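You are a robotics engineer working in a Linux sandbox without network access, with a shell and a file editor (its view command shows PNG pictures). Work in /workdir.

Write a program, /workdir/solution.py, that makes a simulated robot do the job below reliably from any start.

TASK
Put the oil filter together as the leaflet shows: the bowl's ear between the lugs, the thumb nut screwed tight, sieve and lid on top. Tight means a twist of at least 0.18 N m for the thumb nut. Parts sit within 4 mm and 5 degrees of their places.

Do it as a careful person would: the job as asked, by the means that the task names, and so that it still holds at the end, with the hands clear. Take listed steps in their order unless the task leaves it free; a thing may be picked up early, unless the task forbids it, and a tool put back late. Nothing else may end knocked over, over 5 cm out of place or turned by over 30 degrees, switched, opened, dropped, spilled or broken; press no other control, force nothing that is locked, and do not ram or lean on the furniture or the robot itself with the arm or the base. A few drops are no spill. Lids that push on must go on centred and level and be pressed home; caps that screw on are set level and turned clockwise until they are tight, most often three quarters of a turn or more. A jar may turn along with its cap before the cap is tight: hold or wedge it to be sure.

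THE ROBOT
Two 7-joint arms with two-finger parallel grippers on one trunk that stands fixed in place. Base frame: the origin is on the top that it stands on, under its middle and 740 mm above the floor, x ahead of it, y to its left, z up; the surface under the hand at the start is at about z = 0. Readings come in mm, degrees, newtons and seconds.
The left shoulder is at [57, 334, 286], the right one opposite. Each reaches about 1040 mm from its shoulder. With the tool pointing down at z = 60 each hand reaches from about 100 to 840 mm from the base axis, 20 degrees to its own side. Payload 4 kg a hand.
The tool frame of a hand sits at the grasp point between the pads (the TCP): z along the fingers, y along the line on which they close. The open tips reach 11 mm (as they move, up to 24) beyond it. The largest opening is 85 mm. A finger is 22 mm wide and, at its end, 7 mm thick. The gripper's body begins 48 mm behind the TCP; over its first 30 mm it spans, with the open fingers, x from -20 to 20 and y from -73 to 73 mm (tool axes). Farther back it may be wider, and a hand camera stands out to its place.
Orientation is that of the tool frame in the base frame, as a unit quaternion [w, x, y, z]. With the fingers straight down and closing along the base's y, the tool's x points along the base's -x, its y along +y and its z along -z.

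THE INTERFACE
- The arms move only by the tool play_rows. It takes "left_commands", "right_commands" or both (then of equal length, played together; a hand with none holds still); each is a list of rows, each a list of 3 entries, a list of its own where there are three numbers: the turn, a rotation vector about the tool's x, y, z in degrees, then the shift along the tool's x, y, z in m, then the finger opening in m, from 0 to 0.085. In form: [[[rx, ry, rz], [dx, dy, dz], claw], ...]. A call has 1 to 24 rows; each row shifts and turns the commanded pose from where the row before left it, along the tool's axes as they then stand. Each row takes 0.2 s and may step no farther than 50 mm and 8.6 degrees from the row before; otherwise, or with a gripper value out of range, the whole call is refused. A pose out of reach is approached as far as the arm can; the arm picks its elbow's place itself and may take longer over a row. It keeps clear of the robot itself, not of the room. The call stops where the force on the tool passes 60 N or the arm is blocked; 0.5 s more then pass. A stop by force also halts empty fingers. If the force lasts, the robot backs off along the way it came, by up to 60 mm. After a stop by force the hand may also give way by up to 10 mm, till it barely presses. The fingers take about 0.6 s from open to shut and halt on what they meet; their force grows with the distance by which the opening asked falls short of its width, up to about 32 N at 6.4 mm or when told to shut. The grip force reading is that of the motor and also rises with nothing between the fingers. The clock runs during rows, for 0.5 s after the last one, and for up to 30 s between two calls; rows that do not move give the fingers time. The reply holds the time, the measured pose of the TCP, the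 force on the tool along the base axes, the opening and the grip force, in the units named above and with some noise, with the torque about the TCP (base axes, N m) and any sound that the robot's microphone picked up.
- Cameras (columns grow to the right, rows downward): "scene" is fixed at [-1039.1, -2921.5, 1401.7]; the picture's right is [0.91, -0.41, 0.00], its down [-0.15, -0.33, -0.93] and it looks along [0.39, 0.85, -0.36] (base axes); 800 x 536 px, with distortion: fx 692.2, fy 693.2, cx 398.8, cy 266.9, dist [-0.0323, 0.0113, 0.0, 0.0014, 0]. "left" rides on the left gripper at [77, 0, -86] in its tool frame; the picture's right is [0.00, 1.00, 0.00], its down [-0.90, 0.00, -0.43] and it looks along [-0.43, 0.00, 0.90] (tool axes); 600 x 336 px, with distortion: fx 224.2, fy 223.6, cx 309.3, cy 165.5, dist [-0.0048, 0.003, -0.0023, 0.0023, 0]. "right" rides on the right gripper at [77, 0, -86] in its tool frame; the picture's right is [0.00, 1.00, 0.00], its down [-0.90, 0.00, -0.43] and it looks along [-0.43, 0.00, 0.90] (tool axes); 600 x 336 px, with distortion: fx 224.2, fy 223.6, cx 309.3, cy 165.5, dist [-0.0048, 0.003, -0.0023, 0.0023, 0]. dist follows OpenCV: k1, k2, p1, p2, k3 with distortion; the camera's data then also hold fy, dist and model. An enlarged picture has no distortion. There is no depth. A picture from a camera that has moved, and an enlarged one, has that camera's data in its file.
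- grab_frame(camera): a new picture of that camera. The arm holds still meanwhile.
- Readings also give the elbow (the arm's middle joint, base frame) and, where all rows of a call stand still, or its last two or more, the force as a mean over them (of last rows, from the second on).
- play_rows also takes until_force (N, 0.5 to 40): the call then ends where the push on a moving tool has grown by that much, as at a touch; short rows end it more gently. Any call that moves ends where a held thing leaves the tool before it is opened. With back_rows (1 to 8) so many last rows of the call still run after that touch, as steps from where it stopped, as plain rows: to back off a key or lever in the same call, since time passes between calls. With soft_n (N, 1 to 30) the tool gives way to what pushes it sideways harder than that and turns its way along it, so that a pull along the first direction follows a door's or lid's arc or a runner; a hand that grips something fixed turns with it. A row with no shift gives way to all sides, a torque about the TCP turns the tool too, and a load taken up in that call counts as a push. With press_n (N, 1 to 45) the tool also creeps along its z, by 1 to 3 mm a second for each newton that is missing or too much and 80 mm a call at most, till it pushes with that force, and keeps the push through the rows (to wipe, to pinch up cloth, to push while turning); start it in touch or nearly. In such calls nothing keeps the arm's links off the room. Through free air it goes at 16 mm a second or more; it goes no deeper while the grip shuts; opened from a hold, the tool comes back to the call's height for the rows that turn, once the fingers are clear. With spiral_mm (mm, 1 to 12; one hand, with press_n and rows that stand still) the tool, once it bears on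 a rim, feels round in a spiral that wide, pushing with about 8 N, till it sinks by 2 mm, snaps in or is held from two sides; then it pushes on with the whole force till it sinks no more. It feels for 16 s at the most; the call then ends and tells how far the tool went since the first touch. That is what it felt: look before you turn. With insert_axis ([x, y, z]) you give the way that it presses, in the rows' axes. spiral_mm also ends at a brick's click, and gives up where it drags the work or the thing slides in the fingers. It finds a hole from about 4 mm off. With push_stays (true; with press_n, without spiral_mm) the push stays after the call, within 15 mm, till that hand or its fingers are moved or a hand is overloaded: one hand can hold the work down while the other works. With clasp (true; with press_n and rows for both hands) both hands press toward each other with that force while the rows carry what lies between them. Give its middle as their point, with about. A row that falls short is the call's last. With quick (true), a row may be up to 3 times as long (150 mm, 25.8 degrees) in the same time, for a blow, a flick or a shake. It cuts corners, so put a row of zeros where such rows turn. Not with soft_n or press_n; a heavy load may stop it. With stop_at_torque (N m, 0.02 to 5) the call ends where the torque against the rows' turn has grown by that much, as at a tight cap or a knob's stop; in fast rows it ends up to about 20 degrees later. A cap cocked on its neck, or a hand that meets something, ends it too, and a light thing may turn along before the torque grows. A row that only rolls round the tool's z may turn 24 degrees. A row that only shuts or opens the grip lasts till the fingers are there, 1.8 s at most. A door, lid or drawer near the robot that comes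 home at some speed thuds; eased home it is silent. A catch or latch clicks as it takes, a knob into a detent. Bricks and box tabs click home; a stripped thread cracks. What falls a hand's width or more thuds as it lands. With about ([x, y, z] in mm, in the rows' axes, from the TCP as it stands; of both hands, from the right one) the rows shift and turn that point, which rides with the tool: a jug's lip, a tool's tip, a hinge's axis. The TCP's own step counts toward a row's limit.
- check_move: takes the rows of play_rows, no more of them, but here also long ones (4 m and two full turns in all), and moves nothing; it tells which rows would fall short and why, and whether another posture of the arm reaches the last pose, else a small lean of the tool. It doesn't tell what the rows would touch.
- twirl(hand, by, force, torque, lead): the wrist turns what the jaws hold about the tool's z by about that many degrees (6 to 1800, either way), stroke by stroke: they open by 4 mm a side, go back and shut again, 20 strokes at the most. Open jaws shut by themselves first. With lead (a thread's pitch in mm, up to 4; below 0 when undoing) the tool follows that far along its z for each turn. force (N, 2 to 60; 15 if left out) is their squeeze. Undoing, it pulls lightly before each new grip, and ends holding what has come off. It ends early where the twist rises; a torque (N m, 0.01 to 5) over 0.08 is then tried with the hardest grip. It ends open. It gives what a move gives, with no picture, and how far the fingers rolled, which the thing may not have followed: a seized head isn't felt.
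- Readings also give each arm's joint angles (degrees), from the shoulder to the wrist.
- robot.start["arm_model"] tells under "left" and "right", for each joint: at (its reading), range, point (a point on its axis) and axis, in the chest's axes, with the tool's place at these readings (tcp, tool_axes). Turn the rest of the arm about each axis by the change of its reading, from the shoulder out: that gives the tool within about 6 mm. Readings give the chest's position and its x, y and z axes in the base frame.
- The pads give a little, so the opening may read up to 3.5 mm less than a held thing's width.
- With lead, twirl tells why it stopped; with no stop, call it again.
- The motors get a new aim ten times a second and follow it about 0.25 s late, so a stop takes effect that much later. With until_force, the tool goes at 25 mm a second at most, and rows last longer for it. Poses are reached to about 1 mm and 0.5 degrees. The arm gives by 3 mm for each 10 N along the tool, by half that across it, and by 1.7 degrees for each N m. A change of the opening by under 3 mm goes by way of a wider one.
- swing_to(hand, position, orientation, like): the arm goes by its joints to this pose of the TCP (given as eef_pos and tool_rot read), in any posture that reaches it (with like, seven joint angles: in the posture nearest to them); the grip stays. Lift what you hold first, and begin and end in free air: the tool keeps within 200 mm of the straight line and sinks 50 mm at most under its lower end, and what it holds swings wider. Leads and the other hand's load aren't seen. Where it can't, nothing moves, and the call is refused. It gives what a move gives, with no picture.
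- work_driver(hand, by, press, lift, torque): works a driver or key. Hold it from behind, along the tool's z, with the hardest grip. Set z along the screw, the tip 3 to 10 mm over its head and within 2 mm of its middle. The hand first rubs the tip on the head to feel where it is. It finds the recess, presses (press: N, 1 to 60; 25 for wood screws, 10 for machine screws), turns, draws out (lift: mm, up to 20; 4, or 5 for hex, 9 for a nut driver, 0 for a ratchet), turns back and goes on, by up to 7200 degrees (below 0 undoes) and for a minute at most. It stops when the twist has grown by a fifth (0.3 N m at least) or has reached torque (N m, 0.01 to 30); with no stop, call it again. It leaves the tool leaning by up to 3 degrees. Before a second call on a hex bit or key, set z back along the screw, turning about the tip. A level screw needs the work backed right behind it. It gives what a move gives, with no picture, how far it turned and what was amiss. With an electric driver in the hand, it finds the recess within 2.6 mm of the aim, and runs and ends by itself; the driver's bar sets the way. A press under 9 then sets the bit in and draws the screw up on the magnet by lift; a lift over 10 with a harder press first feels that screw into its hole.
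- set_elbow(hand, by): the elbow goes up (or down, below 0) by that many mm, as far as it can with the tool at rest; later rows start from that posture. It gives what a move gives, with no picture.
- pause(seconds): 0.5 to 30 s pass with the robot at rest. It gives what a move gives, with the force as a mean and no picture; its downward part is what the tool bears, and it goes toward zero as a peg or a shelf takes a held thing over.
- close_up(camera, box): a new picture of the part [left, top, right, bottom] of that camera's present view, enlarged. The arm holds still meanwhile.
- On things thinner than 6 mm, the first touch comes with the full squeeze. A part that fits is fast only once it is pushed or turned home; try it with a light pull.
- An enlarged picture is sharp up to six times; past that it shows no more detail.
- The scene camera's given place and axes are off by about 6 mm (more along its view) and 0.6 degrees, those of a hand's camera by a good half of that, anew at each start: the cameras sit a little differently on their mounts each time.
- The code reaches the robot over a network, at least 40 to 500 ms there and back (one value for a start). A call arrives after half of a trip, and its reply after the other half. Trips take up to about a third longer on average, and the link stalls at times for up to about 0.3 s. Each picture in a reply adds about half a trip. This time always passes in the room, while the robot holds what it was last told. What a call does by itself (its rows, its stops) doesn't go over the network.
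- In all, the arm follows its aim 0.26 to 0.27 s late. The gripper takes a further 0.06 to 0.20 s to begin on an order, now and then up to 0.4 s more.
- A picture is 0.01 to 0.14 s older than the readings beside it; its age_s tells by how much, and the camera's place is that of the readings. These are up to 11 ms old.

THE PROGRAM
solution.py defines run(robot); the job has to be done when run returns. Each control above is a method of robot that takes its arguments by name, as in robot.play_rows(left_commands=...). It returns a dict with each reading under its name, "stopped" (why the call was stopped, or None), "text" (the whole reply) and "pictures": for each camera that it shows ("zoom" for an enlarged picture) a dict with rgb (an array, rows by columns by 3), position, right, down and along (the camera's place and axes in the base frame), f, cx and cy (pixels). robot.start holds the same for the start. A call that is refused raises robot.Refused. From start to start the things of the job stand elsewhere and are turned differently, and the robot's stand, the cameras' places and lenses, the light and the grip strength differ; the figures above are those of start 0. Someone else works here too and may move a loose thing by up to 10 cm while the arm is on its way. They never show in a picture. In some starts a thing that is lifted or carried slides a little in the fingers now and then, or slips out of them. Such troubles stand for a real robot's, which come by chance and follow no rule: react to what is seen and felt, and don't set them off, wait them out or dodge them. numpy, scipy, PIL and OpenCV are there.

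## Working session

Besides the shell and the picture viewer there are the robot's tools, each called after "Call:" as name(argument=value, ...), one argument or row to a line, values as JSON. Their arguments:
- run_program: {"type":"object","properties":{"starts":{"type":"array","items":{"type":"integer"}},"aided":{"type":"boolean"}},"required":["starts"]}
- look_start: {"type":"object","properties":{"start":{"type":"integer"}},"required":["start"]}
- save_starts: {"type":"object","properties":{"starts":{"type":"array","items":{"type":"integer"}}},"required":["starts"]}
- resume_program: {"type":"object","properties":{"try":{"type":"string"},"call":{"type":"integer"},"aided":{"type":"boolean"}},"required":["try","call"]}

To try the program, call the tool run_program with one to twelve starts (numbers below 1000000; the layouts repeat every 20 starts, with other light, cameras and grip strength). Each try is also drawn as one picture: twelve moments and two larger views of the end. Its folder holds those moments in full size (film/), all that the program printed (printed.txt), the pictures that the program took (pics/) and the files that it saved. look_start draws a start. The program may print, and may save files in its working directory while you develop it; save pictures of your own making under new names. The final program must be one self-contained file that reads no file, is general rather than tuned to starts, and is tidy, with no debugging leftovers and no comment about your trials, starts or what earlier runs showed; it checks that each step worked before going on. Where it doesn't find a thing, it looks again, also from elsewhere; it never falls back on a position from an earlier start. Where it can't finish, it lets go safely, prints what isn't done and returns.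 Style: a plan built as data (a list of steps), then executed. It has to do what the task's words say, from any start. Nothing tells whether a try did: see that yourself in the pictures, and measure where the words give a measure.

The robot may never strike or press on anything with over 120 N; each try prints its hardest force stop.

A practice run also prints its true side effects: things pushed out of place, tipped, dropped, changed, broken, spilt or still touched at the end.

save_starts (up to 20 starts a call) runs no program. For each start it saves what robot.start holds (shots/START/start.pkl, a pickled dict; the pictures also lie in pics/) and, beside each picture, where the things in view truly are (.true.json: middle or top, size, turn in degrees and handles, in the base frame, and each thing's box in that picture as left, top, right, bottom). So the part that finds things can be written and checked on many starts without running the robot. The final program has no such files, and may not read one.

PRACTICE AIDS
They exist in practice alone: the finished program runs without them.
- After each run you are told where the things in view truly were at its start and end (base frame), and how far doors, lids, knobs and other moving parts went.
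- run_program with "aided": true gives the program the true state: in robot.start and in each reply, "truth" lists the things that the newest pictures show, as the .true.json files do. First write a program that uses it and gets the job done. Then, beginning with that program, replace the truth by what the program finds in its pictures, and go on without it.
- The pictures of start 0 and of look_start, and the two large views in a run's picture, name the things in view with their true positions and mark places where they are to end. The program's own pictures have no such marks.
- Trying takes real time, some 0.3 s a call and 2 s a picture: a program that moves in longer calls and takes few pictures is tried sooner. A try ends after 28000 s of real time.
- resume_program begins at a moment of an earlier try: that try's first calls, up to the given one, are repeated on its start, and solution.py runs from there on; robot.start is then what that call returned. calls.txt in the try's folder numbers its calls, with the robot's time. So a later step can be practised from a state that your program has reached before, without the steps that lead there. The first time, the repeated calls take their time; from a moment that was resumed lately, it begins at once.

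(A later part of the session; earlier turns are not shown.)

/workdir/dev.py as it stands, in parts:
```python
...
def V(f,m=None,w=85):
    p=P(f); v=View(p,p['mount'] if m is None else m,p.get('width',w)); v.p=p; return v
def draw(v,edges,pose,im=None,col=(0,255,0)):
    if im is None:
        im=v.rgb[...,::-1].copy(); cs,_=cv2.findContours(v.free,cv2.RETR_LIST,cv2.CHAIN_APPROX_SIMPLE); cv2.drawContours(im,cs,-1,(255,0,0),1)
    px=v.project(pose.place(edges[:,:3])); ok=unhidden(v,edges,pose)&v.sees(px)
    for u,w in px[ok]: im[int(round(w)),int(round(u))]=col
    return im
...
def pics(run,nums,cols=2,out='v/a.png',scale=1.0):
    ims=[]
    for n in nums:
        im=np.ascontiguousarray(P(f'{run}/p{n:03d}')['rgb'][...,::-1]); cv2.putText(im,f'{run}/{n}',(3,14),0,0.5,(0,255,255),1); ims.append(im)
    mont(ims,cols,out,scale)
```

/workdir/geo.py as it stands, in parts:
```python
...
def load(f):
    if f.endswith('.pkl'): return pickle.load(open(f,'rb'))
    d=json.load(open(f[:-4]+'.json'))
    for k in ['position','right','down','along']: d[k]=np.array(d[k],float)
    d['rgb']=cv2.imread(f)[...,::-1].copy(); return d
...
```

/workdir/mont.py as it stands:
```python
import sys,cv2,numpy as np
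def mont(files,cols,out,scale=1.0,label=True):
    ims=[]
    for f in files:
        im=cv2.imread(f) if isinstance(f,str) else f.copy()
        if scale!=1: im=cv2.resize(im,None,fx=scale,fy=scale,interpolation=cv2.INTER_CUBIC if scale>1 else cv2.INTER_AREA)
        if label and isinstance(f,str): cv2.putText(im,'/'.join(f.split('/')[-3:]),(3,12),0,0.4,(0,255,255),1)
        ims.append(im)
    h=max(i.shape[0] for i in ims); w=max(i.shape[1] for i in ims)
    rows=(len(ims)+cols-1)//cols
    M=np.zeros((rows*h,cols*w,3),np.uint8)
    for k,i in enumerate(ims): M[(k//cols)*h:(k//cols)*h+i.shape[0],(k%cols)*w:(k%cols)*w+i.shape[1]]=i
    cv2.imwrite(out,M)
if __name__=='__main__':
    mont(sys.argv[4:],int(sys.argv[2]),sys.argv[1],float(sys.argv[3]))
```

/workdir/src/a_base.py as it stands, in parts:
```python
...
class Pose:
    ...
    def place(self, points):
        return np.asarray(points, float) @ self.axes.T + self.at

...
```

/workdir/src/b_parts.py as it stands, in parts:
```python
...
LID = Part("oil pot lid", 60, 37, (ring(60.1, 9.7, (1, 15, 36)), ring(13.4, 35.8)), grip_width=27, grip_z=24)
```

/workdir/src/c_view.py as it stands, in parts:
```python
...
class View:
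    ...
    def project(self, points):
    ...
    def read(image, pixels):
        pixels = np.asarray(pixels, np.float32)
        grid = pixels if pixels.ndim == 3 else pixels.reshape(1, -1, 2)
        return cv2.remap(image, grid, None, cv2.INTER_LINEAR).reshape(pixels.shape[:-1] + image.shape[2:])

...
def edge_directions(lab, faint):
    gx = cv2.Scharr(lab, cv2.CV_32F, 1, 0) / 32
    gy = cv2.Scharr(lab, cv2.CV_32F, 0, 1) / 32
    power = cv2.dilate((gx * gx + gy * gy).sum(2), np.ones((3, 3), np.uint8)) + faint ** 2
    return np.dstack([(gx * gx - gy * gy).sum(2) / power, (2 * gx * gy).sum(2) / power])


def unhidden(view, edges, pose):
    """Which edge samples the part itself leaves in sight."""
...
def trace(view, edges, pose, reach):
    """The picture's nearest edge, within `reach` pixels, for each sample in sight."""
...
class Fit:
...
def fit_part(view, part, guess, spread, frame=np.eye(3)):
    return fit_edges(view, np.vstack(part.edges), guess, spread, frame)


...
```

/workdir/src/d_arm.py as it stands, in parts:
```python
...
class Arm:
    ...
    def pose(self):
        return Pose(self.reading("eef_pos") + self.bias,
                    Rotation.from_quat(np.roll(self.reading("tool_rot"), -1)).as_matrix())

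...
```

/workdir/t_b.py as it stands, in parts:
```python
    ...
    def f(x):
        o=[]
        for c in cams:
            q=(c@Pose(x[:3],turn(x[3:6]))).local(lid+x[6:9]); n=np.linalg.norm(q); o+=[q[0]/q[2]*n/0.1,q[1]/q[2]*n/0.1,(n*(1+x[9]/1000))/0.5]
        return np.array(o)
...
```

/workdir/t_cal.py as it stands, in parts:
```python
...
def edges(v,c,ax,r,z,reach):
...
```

```bash
cd /workdir; cat src/c_view.py src/d_arm.py src/x_dbg.py
```

```text
# -------------------------------------------------------------------- vision

CAMERA_ON_TOOL = Pose([77, 0, -86], turn([0, -25.5, 0]) @ turn([0, 0, 90]))


def tip_reach(opening):
    """How far the fingertips stand beyond the TCP at this opening."""
    return float(np.interp(opening, [0, 20, 30, 42, 55, 70, 85], [24.2, 24.2, 23.6, 22.3, 20.0, 16.2, 10.9]))


def box_corners(xs, ys, zs):
    return np.array([(x, y, z) for x in xs for y in ys for z in zs], float)


class View:
    """A hand camera's picture. `mount` (shift and turn) corrects the camera's given pose."""

    def __init__(self, picture, mount, opening):
        self.rgb = np.ascontiguousarray(picture["rgb"], np.uint8)
        self.lab = cv2.cvtColor(self.rgb.astype(np.float32) / 255, cv2.COLOR_RGB2Lab)
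        self.smooth = cv2.GaussianBlur(self.lab, (0, 0), 0.7)
        self.focal = np.array([picture["f"], picture.get("fy", picture["f"])], float)
        self.centre = np.array([picture["cx"], picture["cy"]], float)
        self.dist = np.array(picture.get("dist", np.zeros(5)), float)
        axes = np.array([picture[name] for name in ("right", "down", "along")], float).T
        self.given = Pose(picture["position"], Rotation.from_matrix(axes).as_matrix())
        self.tool = self.given @ CAMERA_ON_TOOL.inverse()
        self.remount(mount)
        self.free = np.zeros(self.rgb.shape[:2], np.uint8)
        self.free[3:-3, 3:-3] = 1
        self.hide_fingers(opening)
        self.layers = {}

    def remount(self, mount):
        self.camera = self.given @ Pose(mount[:3], turn(mount[3:]))

    def project(self, points):
        local = self.camera.local(points)
        depth = np.maximum(local[..., 2], 1.0)
        x, y = np.clip(local[..., 0] / depth, -4, 4), np.clip(local[..., 1] / depth, -4, 4)
        if self.dist.any():
            k1, k2, p1, p2, k3 = self.dist
            r2 = np.minimum(x * x + y * y, 4.0)
            gain = 1 + r2 * (k1 + r2 * (k2 + r2 * k3))
            x, y = (x * gain + 2 * p1 * x * y + p2 * (r2 + 2 * x * x),
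                    y * gain + 2 * p2 * x * y + p1 * (r2 + 2 * y * y))
        return np.stack([x, y], -1) * self.focal + self.centre

    def scale(self, point):
        """Pixels for each mm at this point."""
        return self.focal[0] / max(self.camera.local(point)[2], 20.0)

    @staticmethod
    def read(image, pixels):
        pixels = np.asarray(pixels, np.float32)
        grid = pixels if pixels.ndim == 3 else pixels.reshape(1, -1, 2)
        return cv2.remap(image, grid, None, cv2.INTER_LINEAR).reshape(pixels.shape[:-1] + image.shape[2:])

    def sees(self, pixels):
        return self.read(self.free, pixels) > 0

    def hide(self, points):
        """Mask what lies behind the convex body with these corners."""
        cv2.fillConvexPoly(self.free, cv2.convexHull(np.round(self.project(points)).astype(np.int32)), 0)

    def hide_fingers(self, opening):
        tip, half = tip_reach(opening), opening / 2
        for side in (-1, 1):
            for x, ys, zs in ((12, (half - 1, half + 9), (tip + 1, tip - 39)),
                              (9, (half, half + 16), (tip - 4, tip - 42)),
                              (16, (half, half + 36), (tip - 39, tip - 56))):
                self.hide(self.tool.place(box_corners((-x, x), side * np.array(ys), zs)))
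            links = np.vstack([box_corners((-20, 20), (side * (half + 1), side * (half + 36)), [tip - 46]),
                               box_corners((-20, 20), (side * 5, side * 75), [-75])])
            self.hide(self.tool.place(links))
        self.hide(self.tool.place(box_corners((-21, 21), (-24, 24), (-47, -75))))

    def directions(self, blur):
        """Edge strength (0 to 1) times the cosine and sine of twice the edge's direction."""
        if not self.layers:
            self.layers[0] = edge_directions(self.smooth, 0.8) * self.free[..., None]
        if blur not in self.layers:
            self.layers[blur] = cv2.GaussianBlur(self.layers[0], (0, 0), blur)
        return self.layers[blur]


def edge_directions(lab, faint):
    gx = cv2.Scharr(lab, cv2.CV_32F, 1, 0) / 32
    gy = cv2.Scharr(lab, cv2.CV_32F, 0, 1) / 32
    power = cv2.dilate((gx * gx + gy * gy).sum(2), np.ones((3, 3), np.uint8)) + faint ** 2
    return np.dstack([(gx * gx - gy * gy).sum(2) / power, (2 * gx * gy).sum(2) / power])


def unhidden(view, edges, pose):
    """Which edge samples the part itself leaves in sight."""
    eye = pose.local(view.camera.at)
    points, side, radius, z = edges[:, :3], edges[:, 6], edges[:, 7], edges[:, 8]
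    share = (z - points[:, 2]) / np.maximum(eye[2] - points[:, 2], 1.0)
    crossing = points[:, :2] + share[:, None] * (eye[:2] - points[:, :2])
    return side * (np.linalg.norm(crossing, axis=1) - radius) >= 0


def edge_scores(view, edges, at, axes, blur):
    """How well each of many poses lays the edges on the picture's edges."""
    points = at[:, None] + edges[:, :3] @ axes.transpose(0, 2, 1)
    pixels = view.project(points)
    along = view.project(points + edges[:, 3:6] @ axes.transpose(0, 2, 1)) - pixels
    dx, dy = along[..., 0], along[..., 1]
    found = view.read(view.directions(blur), pixels)
    return ((found[..., 0] * (dy * dy - dx * dx) - found[..., 1] * 2 * dx * dy) / (dx * dx + dy * dy + 1e-9)).mean(1)


def trace(view, edges, pose, reach):
    """The picture's nearest edge, within `reach` pixels, for each sample in sight."""
    pixels = view.project(pose.place(edges[:, :3]))
    along = view.project(pose.place(edges[:, :3] + edges[:, 3:6])) - pixels
    along /= np.linalg.norm(along, axis=1)[:, None] + 1e-9
    normal = along[:, ::-1] * [-1, 1]
    steps = np.arange(-reach - 0.75, reach + 0.76, 0.25)
    line = pixels[:, None] + steps[None, :, None] * normal[:, None]
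    profile = sum(view.read(view.smooth, line + k * along[:, None]) for k in (-1.5, 0, 1.5)) / 3
    slope = np.linalg.norm(profile[:, 4:] - profile[:, :-4], axis=2)
    offsets = steps[3:-3]
    peak = (slope[:, 1:-1] >= slope[:, :-2]) & (slope[:, 1:-1] > slope[:, 2:])
    best = np.argmax(peak * np.sqrt(slope[:, 1:-1]) * (1 - 0.6 * (offsets / (reach + 0.1)) ** 2), 1)
    row = np.arange(len(edges))
    before, top, after = slope[row, best], slope[row, best + 1], slope[row, best + 2]
    offset = offsets[best] + 0.125 * np.clip((after - before) / np.maximum(2 * top - before - after, 1e-6), -1, 1)
    in_sight = view.sees(pixels) & unhidden(view, edges, pose)
    return pixels + offset[:, None] * normal, normal, in_sight, in_sight & peak[row, best] & (top > 1.0)


@dataclass
class Fit:
    pose: Pose
    support: float  # share of the edges in sight that the picture confirms
    seen: float     # share of the edges in sight


def fit_edges(view, edges, guess, spread, frame=np.eye(3)):
    """Fit a part's pose. `spread` holds the doubt in the guess: three shifts and three turns in `frame`."""
    spread = np.array(spread, float)
    free = spread > 0
    pivot = guess.place([0, 0, edges[:, 2].max()])
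    scale = view.scale(pivot)

    def posed(changes):
        full = np.zeros((len(changes), 6))
        full[:, free] = changes * spread[free]
        spins = Rotation.from_rotvec(full[:, 3:] @ frame.T, degrees=True).as_matrix()
        return pivot + full[:, :3] @ frame.T + spins @ (guess.at - pivot), spins @ guess.axes

    def pose_of(change):
        at, axes = posed(change[None])
        return Pose(at[0], axes[0])

    # A random search that narrows down on the best poses, on ever sharper edges.
    random = np.random.default_rng(0)
    sparse = edges[unhidden(view, edges, guess)][::1 + len(edges) // 200]
    if len(sparse) < 8:
        return Fit(guess, 0.0, 0.0)
    changes = random.normal(size=(3000, free.sum()))
    for blur in (1.5, 1.2, 0.9, 0.7, 0.5, 0.4, 0.3, 0.3, 0.2, 0.2):
        scores = edge_scores(view, sparse, *posed(changes), max(round(blur * scale * 2) / 2, 0.5))
        best = changes[np.argsort(-scores * (1 - 0.01 * (changes ** 2).sum(1)))[:40]]
        parents = best[random.integers(40, size=(3, 700))]
        changes = np.vstack([best, parents[0] + 0.5 * (parents[1] - parents[2])
                             + random.normal(size=parents[0].shape) * 0.03])
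    change = best[0]

    # Least squares on the traced edge points.
    for reach in (1.2, 0.8, 0.6):
        found, normal, in_sight, hit = trace(view, edges, pose_of(change), max(reach * scale, 1.5))

        def misses(change):
            return ((view.project(pose_of(change).place(edges[:, :3])) - found) * normal).sum(1)

        change = least_squares(lambda c: np.r_[misses(c)[hit], 0.3 * c], change, loss="cauchy",
                               f_scale=max(0.15 * scale, 0.35), diff_step=None, max_nfev=15).x
    confirmed = hit & (np.abs(misses(change)) < max(0.35 * scale, 0.7))
    return Fit(pose_of(change), confirmed.sum() / max(in_sight.sum(), 1), in_sight.mean())


def fit_part(view, part, guess, spread, frame=np.eye(3)):
    return fit_edges(view, np.vstack(part.edges), guess, spread, frame)


def fit_spin(view, part, pose, within=180.0):
    """Turn the pose about its axis till the ear or handle lies on the picture's."""
    spins = np.arange(-within, within, 0.2)
    poses = [pose.spun(spin) for spin in spins]
    scores = edge_scores(view, part.marker, np.array([p.at for p in poses]), np.array([p.axes for p in poses]),
                         max(round(view.scale(pose.at) * 0.8) / 2, 0.5))
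    best = poses[int(np.argmax(scores))]
    return fit_edges(view, part.marker, best, [0, 0, 0, 0, 0, 0.3], best.axes)


# ---------------------------------------------------------------------- arms

UPPER_ARM, FOREARM, HAND = 420.9, 314.3, 309.5
NEAREST, FARTHEST = 252.0, 728.0  # from the shoulder to the wrist
WIDEST_ROLL = 158.0


class Arm:
    """One arm with its gripper and camera."""

    def __init__(self, robot, side, readings):
        self.robot, self.side, self.readings = robot, side, readings
        self.sign = 1 if side == "left" else -1
        self.shoulder = np.array([60.0, 330.0 * self.sign, 286.0])
        self.mount = np.zeros(6)  # of the camera, see View
        self.bias = np.zeros(3)   # of the position reading, which is less exact than the camera's
        self.opening = 85.0

    def reading(self, name):
        return np.array(self.readings[f"{self.side}_{name}"], float)

    @property
    def pose(self):
        return Pose(self.reading("eef_pos") + self.bias,
                    Rotation.from_quat(np.roll(self.reading("tool_rot"), -1)).as_matrix())

    @property
    def width(self):
        return float(self.reading("width"))

    def call(self, name, **arguments):
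        reply = getattr(self.robot, name)(**arguments)
        self.readings.update(reply)
        return reply

    def roll(self, pose):
        """The camera's heading, counted from the direction in which the arm reaches out."""
        upright = align(pose.axis, -UP) @ pose.axes
        return wrap(bearing(upright[:, 0]) - bearing(pose.at - self.shoulder))

    def elbow(self, wrist):
        """The elbow's highest place for this place of the wrist."""
        span, out = np.linalg.norm(wrist - self.shoulder), unit(wrist - self.shoulder)
        along = np.clip((UPPER_ARM ** 2 - FOREARM ** 2 + span ** 2) / (2 * span), 0, UPPER_ARM)
        return self.shoulder + along * out + np.sqrt(UPPER_ARM ** 2 - along ** 2) * unit(UP - out[2] * out)

    def strain(self, pose):
        """0 for an easy pose, more near the joints' stops, infinite beyond them."""
        wrist = pose.place([0, 0, -HAND])
        span = np.linalg.norm(wrist - self.shoulder)
        if not NEAREST < span < FARTHEST or gap(wrist, self.shoulder) < 90:
            return np.inf
        forearm = unit(wrist - self.elbow(wrist))
        hinge = np.cross(forearm, pose.axis)
        bend = angle_between(forearm, pose.axis)
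        twist = angle_between(hinge, np.cross(UP, wrist - self.shoulder))
        roll = max(angle_between(hinge, -pose.axes[:, 1]), abs(self.roll(pose)))
        if not 6 < bend < 112 or twist > 100 or roll > WIDEST_ROLL:
            return np.inf
        return (max(290 - span, span - 700, 0) / 20 + max(20 - bend, bend - 100, 0) / 10
                + max(twist - 30, 0) / 40 + max(roll - 120, 0) / 40)

    def course(self, goal):
        """The pose as a function of the share of the way; the wrist never rolls through its stop."""
        start = self.pose
        last_joint = -self.sign * self.reading("joint angles")[6]
        first_roll, last_roll = last_joint + wrap(self.roll(start) - last_joint), self.roll(goal)
        first_lean, last_lean = (turn_vector(align(-UP, pose.axis)) for pose in (start, goal))
        nearest = min(gap(start.at, self.shoulder), gap(goal.at, self.shoulder), 260.0)

        def between(share):
            at = start.at + share * (goal.at - start.at)
            outward = bearing(at - self.shoulder)
            at += level(outward) * max(nearest - gap(at, self.shoulder), 0)
            return Pose(at, turn(first_lean + share * (last_lean - first_lean))
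                        @ hanging(outward + first_roll + share * (last_roll - first_roll)))

        return between

    def path(self, goal, step):
        """Poses on the way to the goal, close enough together to be played as rows."""
        between, count = self.course(goal), 1
        while True:
            poses = [between(share) for share in np.linspace(0, 1, count + 1)]
            changes = [a.inverse() @ b for a, b in zip(poses, poses[1:])]
            longest = max(max(np.linalg.norm(c.at) / step, np.linalg.norm(turn_vector(c.axes)) / 8.3) for c in changes)
            if longest <= 1 and (count > 1 or abs(self.roll(poses[0]) - self.roll(poses[1])) < 90):
                return poses[1:]
            count = max(int(np.ceil(count * longest)), count + 1)

    def play(self, rows, **options):
        """Play (turn, shift) rows; returns why the call was stopped, or None."""
        commands = [[np.asarray(spin, float).tolist(), (np.asarray(shift) / 1000).tolist(), self.opening / 1000]
                    for spin, shift in rows]
        return self.call("play_rows", **{f"{self.side}_commands": commands}, **options)["stopped"]

    def follow(self, poses, **options):
        """Go through the poses; returns why the hand stopped short, or None."""
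        poses = [self.pose] + poses
        for first in range(0, len(poses) - 1, 24):
            stretch = poses[first:first + 25]
            changes = [a.inverse() @ b for a, b in zip(stretch, stretch[1:])]
            stopped = self.play([(turn_vector(change.axes), change.at) for change in changes], **options)
            miss = stretch[-1].inverse() @ self.pose
            if stopped or np.linalg.norm(miss.at) > 8 or np.linalg.norm(turn_vector(miss.axes)) > 3:
                return stopped or "the arm fell short"
        return None

    def move(self, goal, step=45.0, **options):
        return self.follow(self.path(goal, step), **options)

    def grip(self, opening):
        self.opening = float(np.clip(opening, 0, 85))
        self.play([(np.zeros(3), np.zeros(3))])

    def lift_elbow(self):
        if np.linalg.norm(self.reading("elbow") - self.elbow(self.pose.place([0, 0, -HAND]))) > 90:
            self.call("set_elbow", hand=self.side, by=300)

    def look(self, point=None, radius=0.0):
        """A picture, enlarged to show this radius round a point if one is given."""
        if point is None:
            picture = self.call("grab_frame", camera=self.side)["pictures"][self.side]
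        else:
            lens = self.robot.start["pictures"][self.side]
            size = np.array(lens["rgb"].shape[1::-1], float)
            local = (self.pose @ CAMERA_ON_TOOL).local(point)
            depth = max(local[2], 20.0)
            span = 2 * lens["f"] * radius * np.linalg.norm(local) / depth ** 2
            half = size / 2 * np.clip(span / size[1], 1 / 5, 1)
            middle = np.clip([lens["cx"], lens["cy"]] + lens["f"] * local[:2] / depth, half, size - half)
            box = np.round(np.r_[middle - half, middle + half]).astype(int).tolist()
            picture = self.call("close_up", camera=self.side, box=box)["pictures"]["zoom"]
        view = View(picture, self.mount, self.width)
        self.bias = view.tool.at - self.reading("eef_pos")
        return view


import pickle
VERBOSE=False
MR=np.array([-0.02,0.35,-4.22,0.16,-0.19,-0.84]); ML=np.array([-1.2,-2.13,0.76,0.21,0.04,0.17])
def show(f): return f'{f.pose.at.round(2)} tilt {f.pose.tilt:.1f} spin {f.pose.spin:.2f} sup {f.support:.2f} seen {f.seen:.2f}'
_call=Arm.call; _N=[0]
def call(self,name,**k):
    r=_call(self,name,**k); _N[0]+=1
    if r.get('pictures'):
        for key,p in r['pictures'].items():
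            p=dict(p); p['width']=self.width; p['mount']=self.mount.copy(); p['truth']=r.get('truth'); p['side']=self.side; p['eef']=self.reading('eef_pos'); p['rot']=self.reading('tool_rot')
            pickle.dump(p,open(f'p{_N[0]:03d}.pkl','wb'))
        return r
    if VERBOSE or r['stopped']: print(f'  #{_N[0]} {self.side[0]} {name} t={r["t"]} pos',self.reading('eef_pos'),'w',self.width,'F',self.reading('wrist_force'),'T',self.reading('wrist_torque'),'J7',self.reading('joint angles')[6],'' if not r['stopped'] else 'STOP '+r['stopped'])
    if name=='twirl' or 'press_n' in k or 'sound' in r['text'] or 'heard' in r['text']: print('     ',r['text'][:600].split('left_eef_pos')[0].replace('\n',' | '), {a:b for a,b in r.items() if 'sound' in a or 'heard' in a})
    return r
Arm.call=call
def truth(arm,*names):
    for t in arm.readings.get('truth') or []:
        if not names or any(n in t['name'] for n in names): print('      TRUE',t['name'],t['centre'],t['yaw'],t['tilt'],t['foot_top_z'])
```

```bash
cd /workdir; cat dev.py pv.py mk.sh t_c.py e10.py; ls runs
```

```text
import pickle,time,glob,sys,json,os
for f in ('a_base','b_parts','c_view'): exec(open(f'/workdir/src/{f}.py').read())
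from mont import mont
MR=np.array([-0.02,0.35,-4.22,0.16,-0.19,-0.84]); ML=np.array([-1.2,-2.13,0.76,0.21,0.04,0.17])
def P(f):
    a,b=f.split('/'); return pickle.load(open(glob.glob(f'/workdir/runs/{a}*')[0]+'/'+b+'.pkl','rb'))
def V(f,m=None,w=85):
    p=P(f); v=View(p,p['mount'] if m is None else m,p.get('width',w)); v.p=p; return v
def draw(v,edges,pose,im=None,col=(0,255,0)):
    if im is None:
        im=v.rgb[...,::-1].copy(); cs,_=cv2.findContours(v.free,cv2.RETR_LIST,cv2.CHAIN_APPROX_SIMPLE); cv2.drawContours(im,cs,-1,(255,0,0),1)
    px=v.project(pose.place(edges[:,:3])); ok=unhidden(v,edges,pose)&v.sees(px)
    for u,w in px[ok]: im[int(round(w)),int(round(u))]=col
    return im
def show(f): return f'{f.pose.at.round(2)} tilt {f.pose.tilt:.1f} spin {f.pose.spin:.2f} sup {f.support:.2f} seen {f.seen:.2f}'
def pics(run,nums,cols=2,out='v/a.png',scale=1.0):
    ims=[]
    for n in nums:
        im=np.ascontiguousarray(P(f'{run}/p{n:03d}')['rgb'][...,::-1]); cv2.putText(im,f'{run}/{n}',(3,14),0,0.5,(0,255,255),1); ims.append(im)
    mont(ims,cols,out,scale)
exec(open('/workdir/dev.py').read())
n=[int(a) for a in sys.argv[2:]]
pics(sys.argv[1],n,2 if len(n)<=8 else 3)
#!/bin/bash
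cd /workdir; cat src/a_base.py src/b_parts.py src/c_view.py src/d_arm.py src/x_dbg.py "$@" > solution.py
exec(open('dev.py').read())
np.set_printoptions(suppress=True,precision=2,linewidth=170)
def cal(views,guess,ff=False):
    rim=LID.edges[0]; traces=[]
    for v in views:
        f=fit_part(v,LID,guess,[5,5,4,1,1,0]); found,normal,_,hit=trace(v,rim,f.pose,2.0)
        if f.support>0.6: traces.append((v,found,normal,hit))
        else: print('bad',show(f))
    F=[t[0].focal.copy() for t in traces]
    doubt=np.array([4,4,4,1,1,1,10,10,10,5,5,0.003,0.01 if ff else 1e-6])
    def misses(x,sep=False):
        x=x*doubt; pose=Pose(guess.at+x[6:9],turn([x[9],x[10],0])); pts=pose.place(rim[:,:3]*[1+x[11],1+x[11],1]); o=[]
        for (v,found,normal,hit),f in zip(traces,F):
            v.remount(x[:6]); v.focal=f*(1+x[12]); o.append(((v.project(pts)-found)*normal).sum(1)[hit])
        return o if sep else np.concatenate(o+[0.5*x/doubt])
    s=least_squares(misses,np.zeros(13),loss='cauchy',f_scale=0.4,max_nfev=60); x=s.x*doubt
    return x,np.array([np.median(np.abs(m)) for m in misses(s.x,True)]),guess.at+x[6:9]
M={}
for d in sorted(glob.glob('runs/015_*')):
    idx,T=pickle.load(open(d+'/idx.pkl','rb')); r=d.split('/')[1]; g=Pose(np.array(T['oil pot lid']['centre'])*[1,1,0]+[0,0,8])
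    for side in ('left','right'):
        for ff in (False,True):
            x,res,at=cal([V(f'{r}/p{n:03d}') for n in idx[side]],g,ff)
            if not ff: M[r,side]=x[:6]; print(r[-2:],side[0],x[:6],at,x[9:11],round(x[11]*60,2),res,end=' ')
            else: print('f%',round(x[12]*100,2))
pickle.dump(M,open('mounts.pkl','wb'))
def facing(point,distance,heading,lean,aside=0,up=0):
    axes=hanging(heading,lean)
    return Pose(point-axes@CAMERA_ON_TOOL.place(distance*unit([np.tan(np.radians(aside)),-np.tan(np.radians(up)),1])),axes)
def run(robot):
    st=dict(robot.start); L=Arm(robot,'left',st); R=Arm(robot,'right',st)
    T={t['name']:t for t in robot.start['truth']}; idx={}
    def go(A,g):
        A.lift_elbow(); r=A.move(g)
        if r: print(r)
    for A,y in ((L,380),(R,-130)): go(A,Pose([380,y,360],hanging(0)))
    for x,d,lean in ((430,450,25.5),(190,480,0)):
        for A,y in ((L,380),(R,-130)): go(A,facing(np.array([x,y,0.]),d,0,lean))
        for A,y in ((L,380),(R,-130)):
            v=A.look(); idx.setdefault('survey',[]).append(_N[0])
            for t in st['truth']: T[t['name']]=t
            for t in list(st['truth']):
                if 'board' in t['name'] or 'leaf' in t['name']: continue
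                if (t['centre'][1]>125)==(A is L) and (t['centre'][0]<330)==(x<300): A.look(np.array(t['centre']),max(t['size'])/2+20); idx[t['name']]=_N[0]
    lid=np.array(T['oil pot lid']['centre'],float)*[1,1,0]+[0,0,18]
    go(L,Pose([200,600,380],hanging(60)))
    for A in (R,L):
        az=bearing(lid-A.shoulder)
        for roll,lean,d,a,u in [(-120,0,280,0,15),(-45,0,310,-30,20),(0,-15,310,0,15),(0,20,270,0,0),(45,0,310,30,20),(120,0,280,0,15)]:
            go(A,facing(lid,d,az+roll,lean,a,u)); A.look(lid,80); idx.setdefault(A.side,[]).append(_N[0])
        if A is R: go(R,Pose([250,-600,380],hanging(-60)))
    pickle.dump((idx,T),open('idx.pkl','wb'))
002_start0
003_start0
004_start0
005_start0
006_start0
007_start0
008_start0
009_start0
010_start0
011_start0
012_start0
013_start0
014_start20
014_start23
015_start21
015_start22
015_start24
015_start25
015_start26
015_start28
015_start29
015_start31
015_start32
015_start34
015_start37
015_start38
```

```bash
cd /workdir; python3 - <<'E'
exec(open('dev.py').read())
idx,T=pickle.load(open('runs/015_start21/idx.pkl','rb')); print(idx)
for k,t in T.items(): print(k,{a:b for a,b in t.items() if a in('centre','size','yaw','tilt','foot_top_z')})
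pics('015_start21',idx['survey'],2,scale=1.5)
E
cat mont.py
```

```text
{'survey': [5, 8, 14, 16], 'oil pot': 6, 'crumb sieve': 7, 'charcoal cartridge': 9, 'oil pot lid': 10, 'thumb nut': 11, 'strainer bowl': 15, 'felt disc': 17, 'pressure plate': 18, 'right': [21, 23, 25, 27, 29, 32], 'left': [38, 41, 43, 45, 47, 49]}
oil pot {'centre': [374.0, 230.0, 56.0], 'size': [209.0, 134.0, 112.0], 'yaw': 2.0, 'tilt': 0, 'foot_top_z': [0.0, 112.0]}
strainer bowl {'centre': [279.0, 484.0, 49.0], 'size': [161.0, 131.0, 82.0], 'yaw': 42.0, 'tilt': 0, 'foot_top_z': [8.0, 90.0]}
felt disc {'centre': [188.0, -111.0, 9.0], 'size': [57.0, 54.0, 8.0], 'yaw': -123.0, 'tilt': 11, 'foot_top_z': [-2.0, 20.0]}
charcoal cartridge {'centre': [434.0, -233.0, 11.0], 'size': [55.0, 52.0, 22.0], 'yaw': -123.0, 'tilt': 0, 'foot_top_z': [0.0, 22.0]}
pressure plate {'centre': [312.0, -219.0, 7.0], 'size': [57.0, 54.0, 13.0], 'yaw': 85.0, 'tilt': 0, 'foot_top_z': [0.0, 13.0]}
crumb sieve {'centre': [432.0, 504.0, 21.0], 'size': [127.0, 124.0, 26.0], 'yaw': -80.0, 'tilt': 0, 'foot_top_z': [8.0, 34.0]}
oil pot lid {'centre': [345.0, 24.0, 27.0], 'size': [120.0, 120.0, 37.0], 'yaw': -90.0, 'tilt': 0, 'foot_top_z': [8.0, 45.0]}
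thumb nut {'centre': [514.0, -34.0, 17.0], 'size': [32.0, 32.0, 18.0], 'yaw': -116.0, 'tilt': 0, 'foot_top_z': [8.0, 26.0]}
oil filter leaflet {'centre': [630.0, 234.0, 133.0], 'size': [420.0, 193.0, 265.0], 'yaw': -90.0, 'tilt': 0, 'foot_top_z': [0.0, 265.0]}
beige prep board {'centre': [365.0, -31.0, 7.0], 'size': [260.0, 320.0, 14.0], 'yaw': -90.0, 'tilt': 0, 'foot_top_z': [0.0, 14.0]}
grey prep board {'centre': [345.0, 489.0, 4.0], 'size': [200.0, 320.0, 8.0], 'yaw': -80.0, 'tilt': 0, 'foot_top_z': [0.0, 8.0]}
import sys,cv2,numpy as np
def mont(files,cols,out,scale=1.0,label=True):
    ims=[]
    for f in files:
        im=cv2.imread(f) if isinstance(f,str) else f.copy()
        if scale!=1: im=cv2.resize(im,None,fx=scale,fy=scale,interpolation=cv2.INTER_CUBIC if scale>1 else cv2.INTER_AREA)
        if label and isinstance(f,str): cv2.putText(im,'/'.join(f.split('/')[-3:]),(3,12),0,0.4,(0,255,255),1)
        ims.append(im)
    h=max(i.shape[0] for i in ims); w=max(i.shape[1] for i in ims)
    rows=(len(ims)+cols-1)//cols
    M=np.zeros((rows*h,cols*w,3),np.uint8)
    for k,i in enumerate(ims): M[(k//cols)*h:(k//cols)*h+i.shape[0],(k%cols)*w:(k%cols)*w+i.shape[1]]=i
    cv2.imwrite(out,M)
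if __name__=='__main__':
    mont(sys.argv[4:],int(sys.argv[2]),sys.argv[1],float(sys.argv[3]))
```

View /workdir/v/a.png

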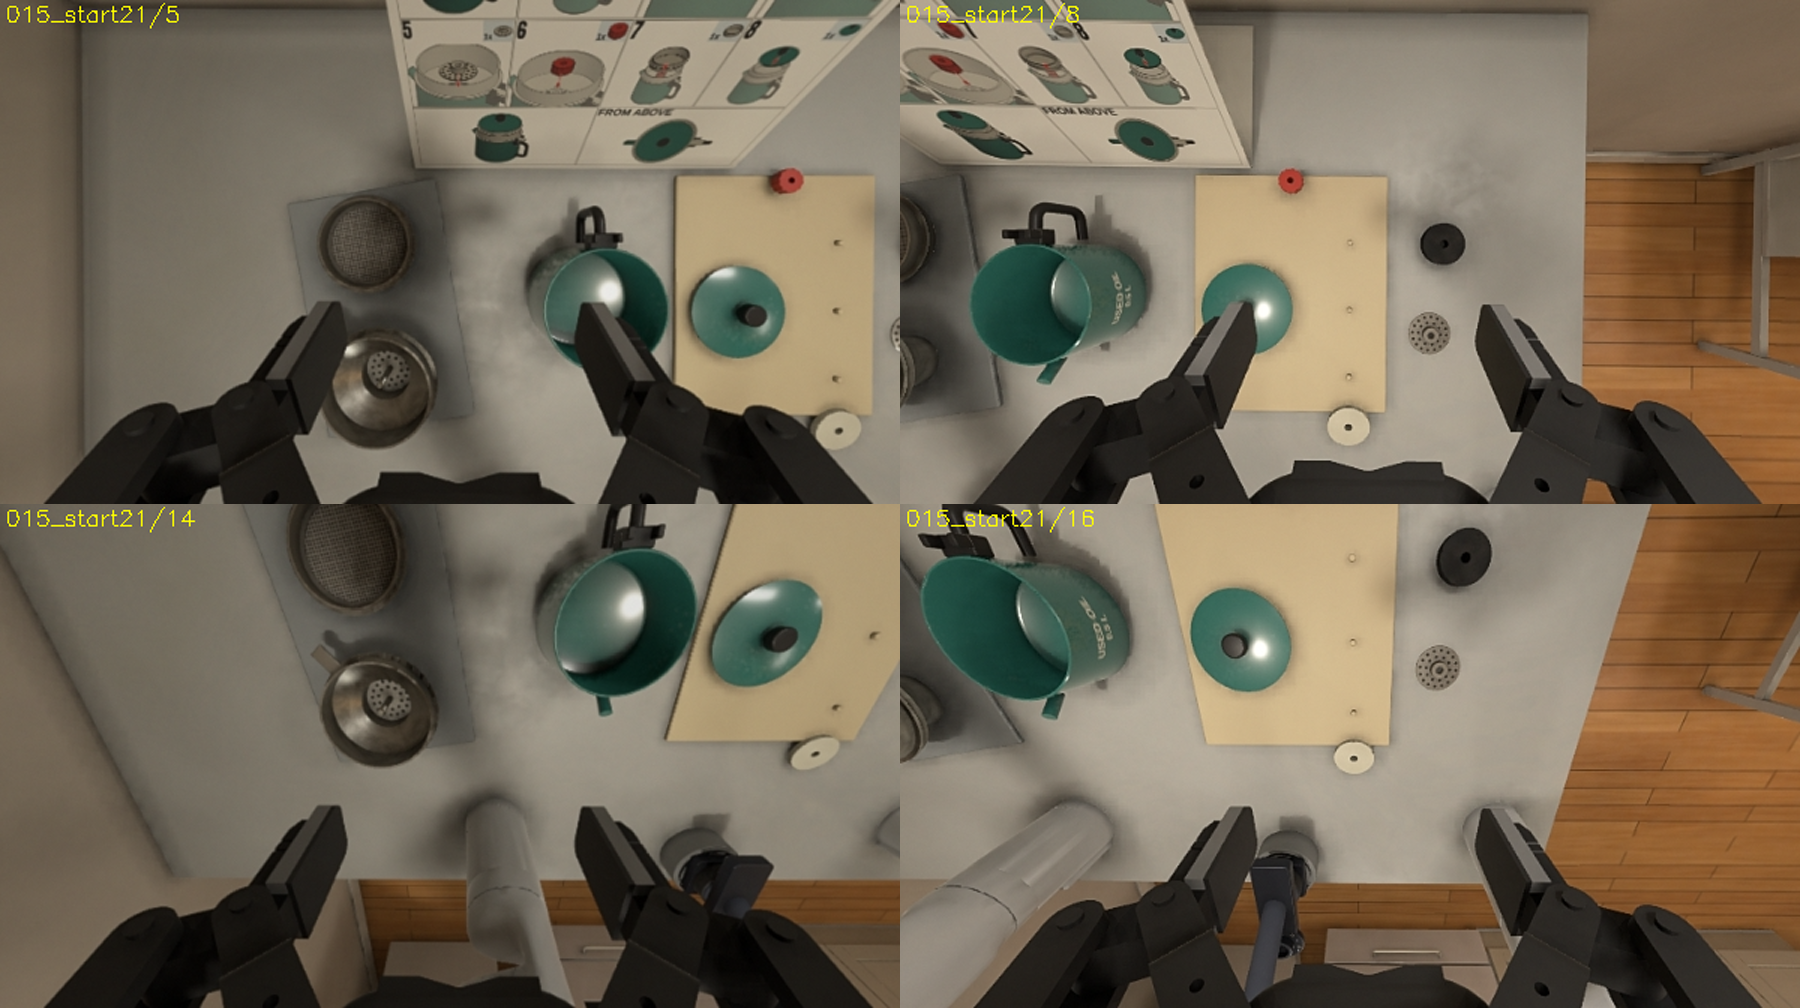

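```bash
cd /workdir; cat > t_d.py <<'E'
exec(open('dev.py').read())
np.set_printoptions(suppress=True,precision=2,linewidth=170)
ims=[]
for d in sorted(glob.glob('runs/015_*')):
    idx,T=pickle.load(open(d+'/idx.pkl','rb')); r=d.split('/')[1]; g=Pose(np.array(T['oil pot lid']['centre'])*[1,1,0]+[0,0,8])
    for side in ('left','right'):
        o=[]
        for n in idx[side]:
            v=V(f'{r}/p{n:03d}'); t=time.time(); f=fit_part(v,LID,g,[8,8,6,1,1,0]); o.append(f'{f.support:.2f}')
            if f.support<0.6: ims.append(draw(v,np.vstack(LID.edges),f.pose))
        print(r,side,o,round(time.time()-t,2))
print(len(ims)); mont(ims[:9],3,'v/a.png')
E
python3 t_d.py
```

```text
015_start21 left ['0.92', '0.93', '0.93', '0.96', '0.89', '0.89'] 0.43
015_start21 right ['0.92', '0.93', '0.54', '0.93', '0.91', '0.92'] 0.43
015_start22 left ['0.94', '0.93', '0.93', '0.94', '0.89', '0.61'] 0.37
015_start22 right ['0.91', '0.93', '0.82', '0.91', '0.92', '0.92'] 0.46
015_start24 left ['0.89', '0.91', '0.92', '0.98', '0.89', '0.90'] 0.39
015_start24 right ['0.91', '0.90', '0.84', '0.90', '0.91', '0.91'] 0.42
015_start25 left ['0.48', '0.93', '0.91', '0.93', '0.61', '0.57'] 0.37
015_start25 right ['0.91', '0.93', '0.60', '0.91', '0.92', '0.93'] 0.38
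015_start26 left ['0.92', '0.93', '0.91', '0.98', '0.87', '0.90'] 0.37
015_start26 right ['0.91', '0.92', '0.57', '0.89', '0.92', '0.90'] 0.33
015_start28 left ['0.89', '0.91', '0.90', '0.93', '0.85', '0.91'] 0.36
015_start28 right ['0.89', '0.93', '0.84', '0.89', '0.92', '0.90'] 0.32
015_start29 left ['0.92', '0.92', '0.89', '0.94', '0.88', '0.90'] 0.4
015_start29 right ['0.89', '0.92', '0.83', '0.93', '0.93', '0.92'] 0.39
015_start31 left ['0.91', '0.92', '0.91', '0.94', '0.89', '0.90'] 0.37
015_start31 right ['0.93', '0.94', '0.55', '0.91', '0.92', '0.92'] 0.43
015_start32 left ['0.92', '0.93', '0.91', '0.94', '0.89', '0.90'] 0.48
015_start32 right ['0.91', '0.95', '0.84', '0.91', '0.92', '0.91'] 0.42
015_start34 left ['0.93', '0.92', '0.91', '0.98', '0.89', '0.89'] 0.39
015_start34 right ['0.93', '0.93', '0.84', '0.91', '0.91', '0.92'] 0.43
015_start37 left ['0.91', '0.91', '0.91', '0.99', '0.89', '0.92'] 0.43
015_start37 right ['0.92', '0.93', '0.86', '0.89', '0.92', '0.90'] 0.52
015_start38 left ['0.92', '0.92', '0.90', '0.93', '0.88', '0.93'] 0.54
015_start38 right ['0.92', '0.94', '0.58', '0.94', '0.91', '0.93'] 0.51
7
```

View /workdir/v/a.png

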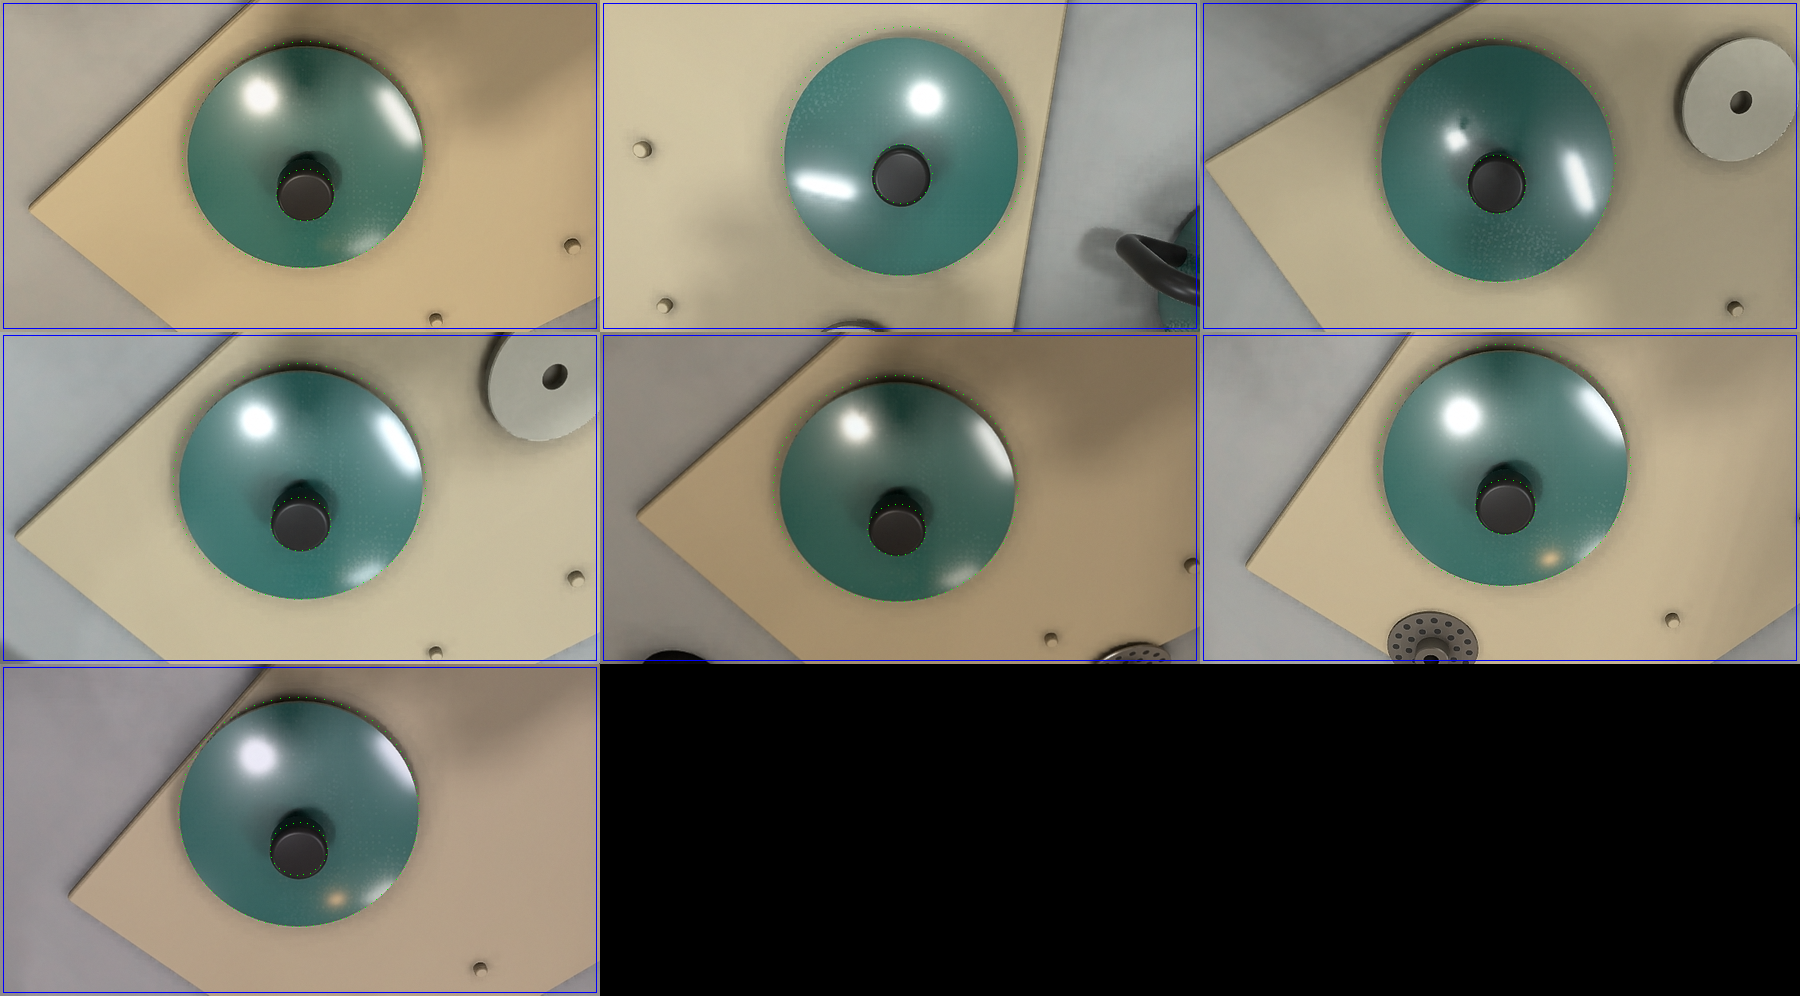

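```bash
cd /workdir; python3 - <<'E'
s=open('src/c_view.py').read()
a=s.index('def edge_directions'); b=s.index('def unhidden')
s=s[:a]+'''def edge_directions(lab, faint):
    """Only sharp edges count, so shadows and highlights mostly drop out."""
    gx = cv2.Scharr(lab, cv2.CV_32F, 1, 0) / 32
    gy = cv2.Scharr(lab, cv2.CV_32F, 0, 1) / 32
    power = (gx * gx + gy * gy).sum(2) + 1e-6
    slope = np.sqrt(power)
    ridge = np.maximum(slope - cv2.morphologyEx(slope, cv2.MORPH_OPEN, np.ones((4, 4), np.uint8)), 0) ** 2
    strength = ridge / (cv2.dilate(ridge, np.ones((3, 3), np.uint8)) + faint ** 2)
    return np.dstack([(gx * gx - gy * gy).sum(2), (2 * gx * gy).sum(2)]) * (strength / power)[..., None]


'''+s[b:]
s=s.replace("np.ones((4, 4), np.uint8)), 0) ** 2","np.ones((5, 5), np.uint8)), 0) ** 2")
a=s.index('def fit_edges'); b=s.index('def fit_part')
s=s[:a]+'''def descend(misses, start, tolerance, rounds=4):
    """Robust least squares, tied weakly to zero. `misses` takes a stack of parameter vectors."""
    best, probes = start, np.vstack([np.zeros(len(start)), 1e-3 * np.eye(len(start))])
    for _ in range(rounds):
        values = misses(best + probes)
        slopes = (values[1:] - values[0]) / 1e-3
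        weighted = slopes / (tolerance ** 2 + values[0] ** 2)
        best = best - np.linalg.solve(weighted @ slopes.T + 0.5 * np.eye(len(best)), weighted @ values[0] + 0.5 * best)
    return best


def fit_edges(view, edges, guess, spread, frame=np.eye(3)):
    """Fit a part's pose. `spread` holds the doubt in the guess: three shifts and three turns in `frame`."""
    spread = np.array(spread, float)
    free = spread > 0
    pivot = guess.place([0, 0, edges[:, 2].max()])
    scale = view.scale(pivot)

    def posed(changes):
        full = np.zeros((len(changes), 6))
        full[:, free] = changes * spread[free]
        spins = Rotation.from_rotvec(full[:, 3:] @ frame.T, degrees=True).as_matrix()
        return pivot + full[:, :3] @ frame.T + spins @ (guess.at - pivot), spins @ guess.axes

    def pose_of(change):
        at, axes = posed(change[None])
        return Pose(at[0], axes[0])

    def settle(change):
        """Pull the edges onto the traced ones."""
        for reach in (1.5, 1.0, 0.7, 0.6):
            found, normal, in_sight, hit = trace(view, edges, pose_of(change), max(reach * scale, 1.5))

            def misses(changes):
                return ((view.project(spread_out(edges[hit, :3], *posed(changes))) - found[hit]) * normal[hit]).sum(2)

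            change = descend(misses, change, max(0.15 * scale, 0.3))
        close = np.exp(-(misses(change[None])[0] / max(0.35 * scale, 0.7)) ** 4).sum()
        return close - 0.5 * change @ change, Fit(pose_of(change), close / max(in_sight.sum(), 1), in_sight.mean())

    sparse = edges[unhidden(view, edges, guess)][::1 + len(edges) // 160]
    if len(sparse) < 8:
        return Fit(guess, 0.0, 0.0)
    # Several islands of a random search narrow down on the best poses, on ever sharper edges.
    random = np.random.default_rng(0)
    islands = random.normal(size=(5, 1000, free.sum())) * np.linspace(0.6, 1.4, 5)[:, None, None]
    for blur in (1.5, 1.2, 1.0, 0.8, 0.6, 0.5, 0.4, 0.3):
        changes = islands.reshape(-1, free.sum())
        scores = edge_scores(view, sparse, *posed(changes), max(round(blur * scale * 2) / 2, 0.5))
        order = np.argsort(-(scores * (1 - 0.01 * (changes ** 2).sum(1))).reshape(5, -1), axis=1)
        best = np.take_along_axis(islands, order[:, :16, None], axis=1)
        first, second, third = (best[:, random.integers(16, size=200)] for _ in range(3))
        islands = np.hstack([best, first + 0.6 * (second - third) + random.normal(size=first.shape) * 0.04])
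    return max((settle(change) for change in best[:, 0]), key=lambda result: result[0])[1]


'''+s[b:]
s=s.replace('''def edge_scores(view, edges, at, axes, blur):
    """How well each of many poses lays the edges on the picture's edges."""
    points = at[:, None] + edges[:, :3] @ axes.transpose(0, 2, 1)
''','''def spread_out(points, at, axes):
    """The points as each of many poses places them."""
    return at[:, None] + points @ axes.transpose(0, 2, 1)


def edge_scores(view, edges, at, axes, blur):
    """How well each of many poses lays the edges on the picture's edges."""
    points = spread_out(edges[:, :3], at, axes)
''')
open('src/c_view.py','w').write(s)
E
time python3 t_d.py
```

```text
015_start21 left ['0.92', '0.91', '0.91', '0.94', '0.88', '0.90'] 0.58
015_start21 right ['0.91', '0.92', '0.85', '0.91', '0.90', '0.91'] 0.58
015_start22 left ['0.92', '0.91', '0.92', '0.94', '0.88', '0.90'] 0.91
015_start22 right ['0.90', '0.91', '0.81', '0.90', '0.90', '0.90'] 0.68
015_start24 left ['0.90', '0.89', '0.90', '0.96', '0.87', '0.90'] 0.9
015_start24 right ['0.90', '0.92', '0.84', '0.89', '0.90', '0.91'] 0.63
015_start25 left ['0.92', '0.92', '0.90', '0.91', '0.85', '0.90'] 0.63
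015_start25 right ['0.90', '0.92', '0.83', '0.90', '0.91', '0.92'] 0.49
015_start26 left ['0.92', '0.91', '0.90', '0.97', '0.87', '0.90'] 0.86
015_start26 right ['0.90', '0.91', '0.84', '0.90', '0.91', '0.90'] 0.46
015_start28 left ['0.89', '0.90', '0.89', '0.93', '0.85', '0.90'] 0.58
015_start28 right ['0.90', '0.91', '0.82', '0.89', '0.90', '0.90'] 0.62
015_start29 left ['0.90', '0.91', '0.90', '0.94', '0.86', '0.90'] 0.52
015_start29 right ['0.90', '0.90', '0.82', '0.92', '0.91', '0.92'] 0.65
015_start31 left ['0.89', '0.91', '0.90', '0.94', '0.87', '0.89'] 0.48
015_start31 right ['0.91', '0.93', '0.84', '0.92', '0.91', '0.91'] 0.49
015_start32 left ['0.92', '0.92', '0.89', '0.94', '0.86', '0.89'] 0.66
015_start32 right ['0.91', '0.93', '0.82', '0.90', '0.90', '0.90'] 0.48
015_start34 left ['0.92', '0.91', '0.90', '0.95', '0.86', '0.89'] 0.58
015_start34 right ['0.91', '0.93', '0.81', '0.90', '0.90', '0.91'] 0.66
015_start37 left ['0.90', '0.89', '0.91', '0.97', '0.88', '0.91'] 0.53
015_start37 right ['0.90', '0.92', '0.85', '0.89', '0.89', '0.90'] 0.74
015_start38 left ['0.91', '0.91', '0.89', '0.93', '0.86', '0.90'] 0.46
015_start38 right ['0.91', '0.92', '0.83', '0.93', '0.91', '0.92'] 0.48
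0Traceback (most recent call last):
  File "/workdir/t_d.py", line 12, in <module>
    print(len(ims)); mont(ims[:9],3,'v/a.png')
                     ~~~~^^^^^^^^^^^^^^^^^^^^^
  File "/workdir/mont.py", line 9, in mont
    h=max(i.shape[0] for i in ims); w=max(i.shape[1] for i in ims)
ValueError: max() iterable argument is empty

real	1m25.576s
user	1m16.451s
sys	0m12.614s
```

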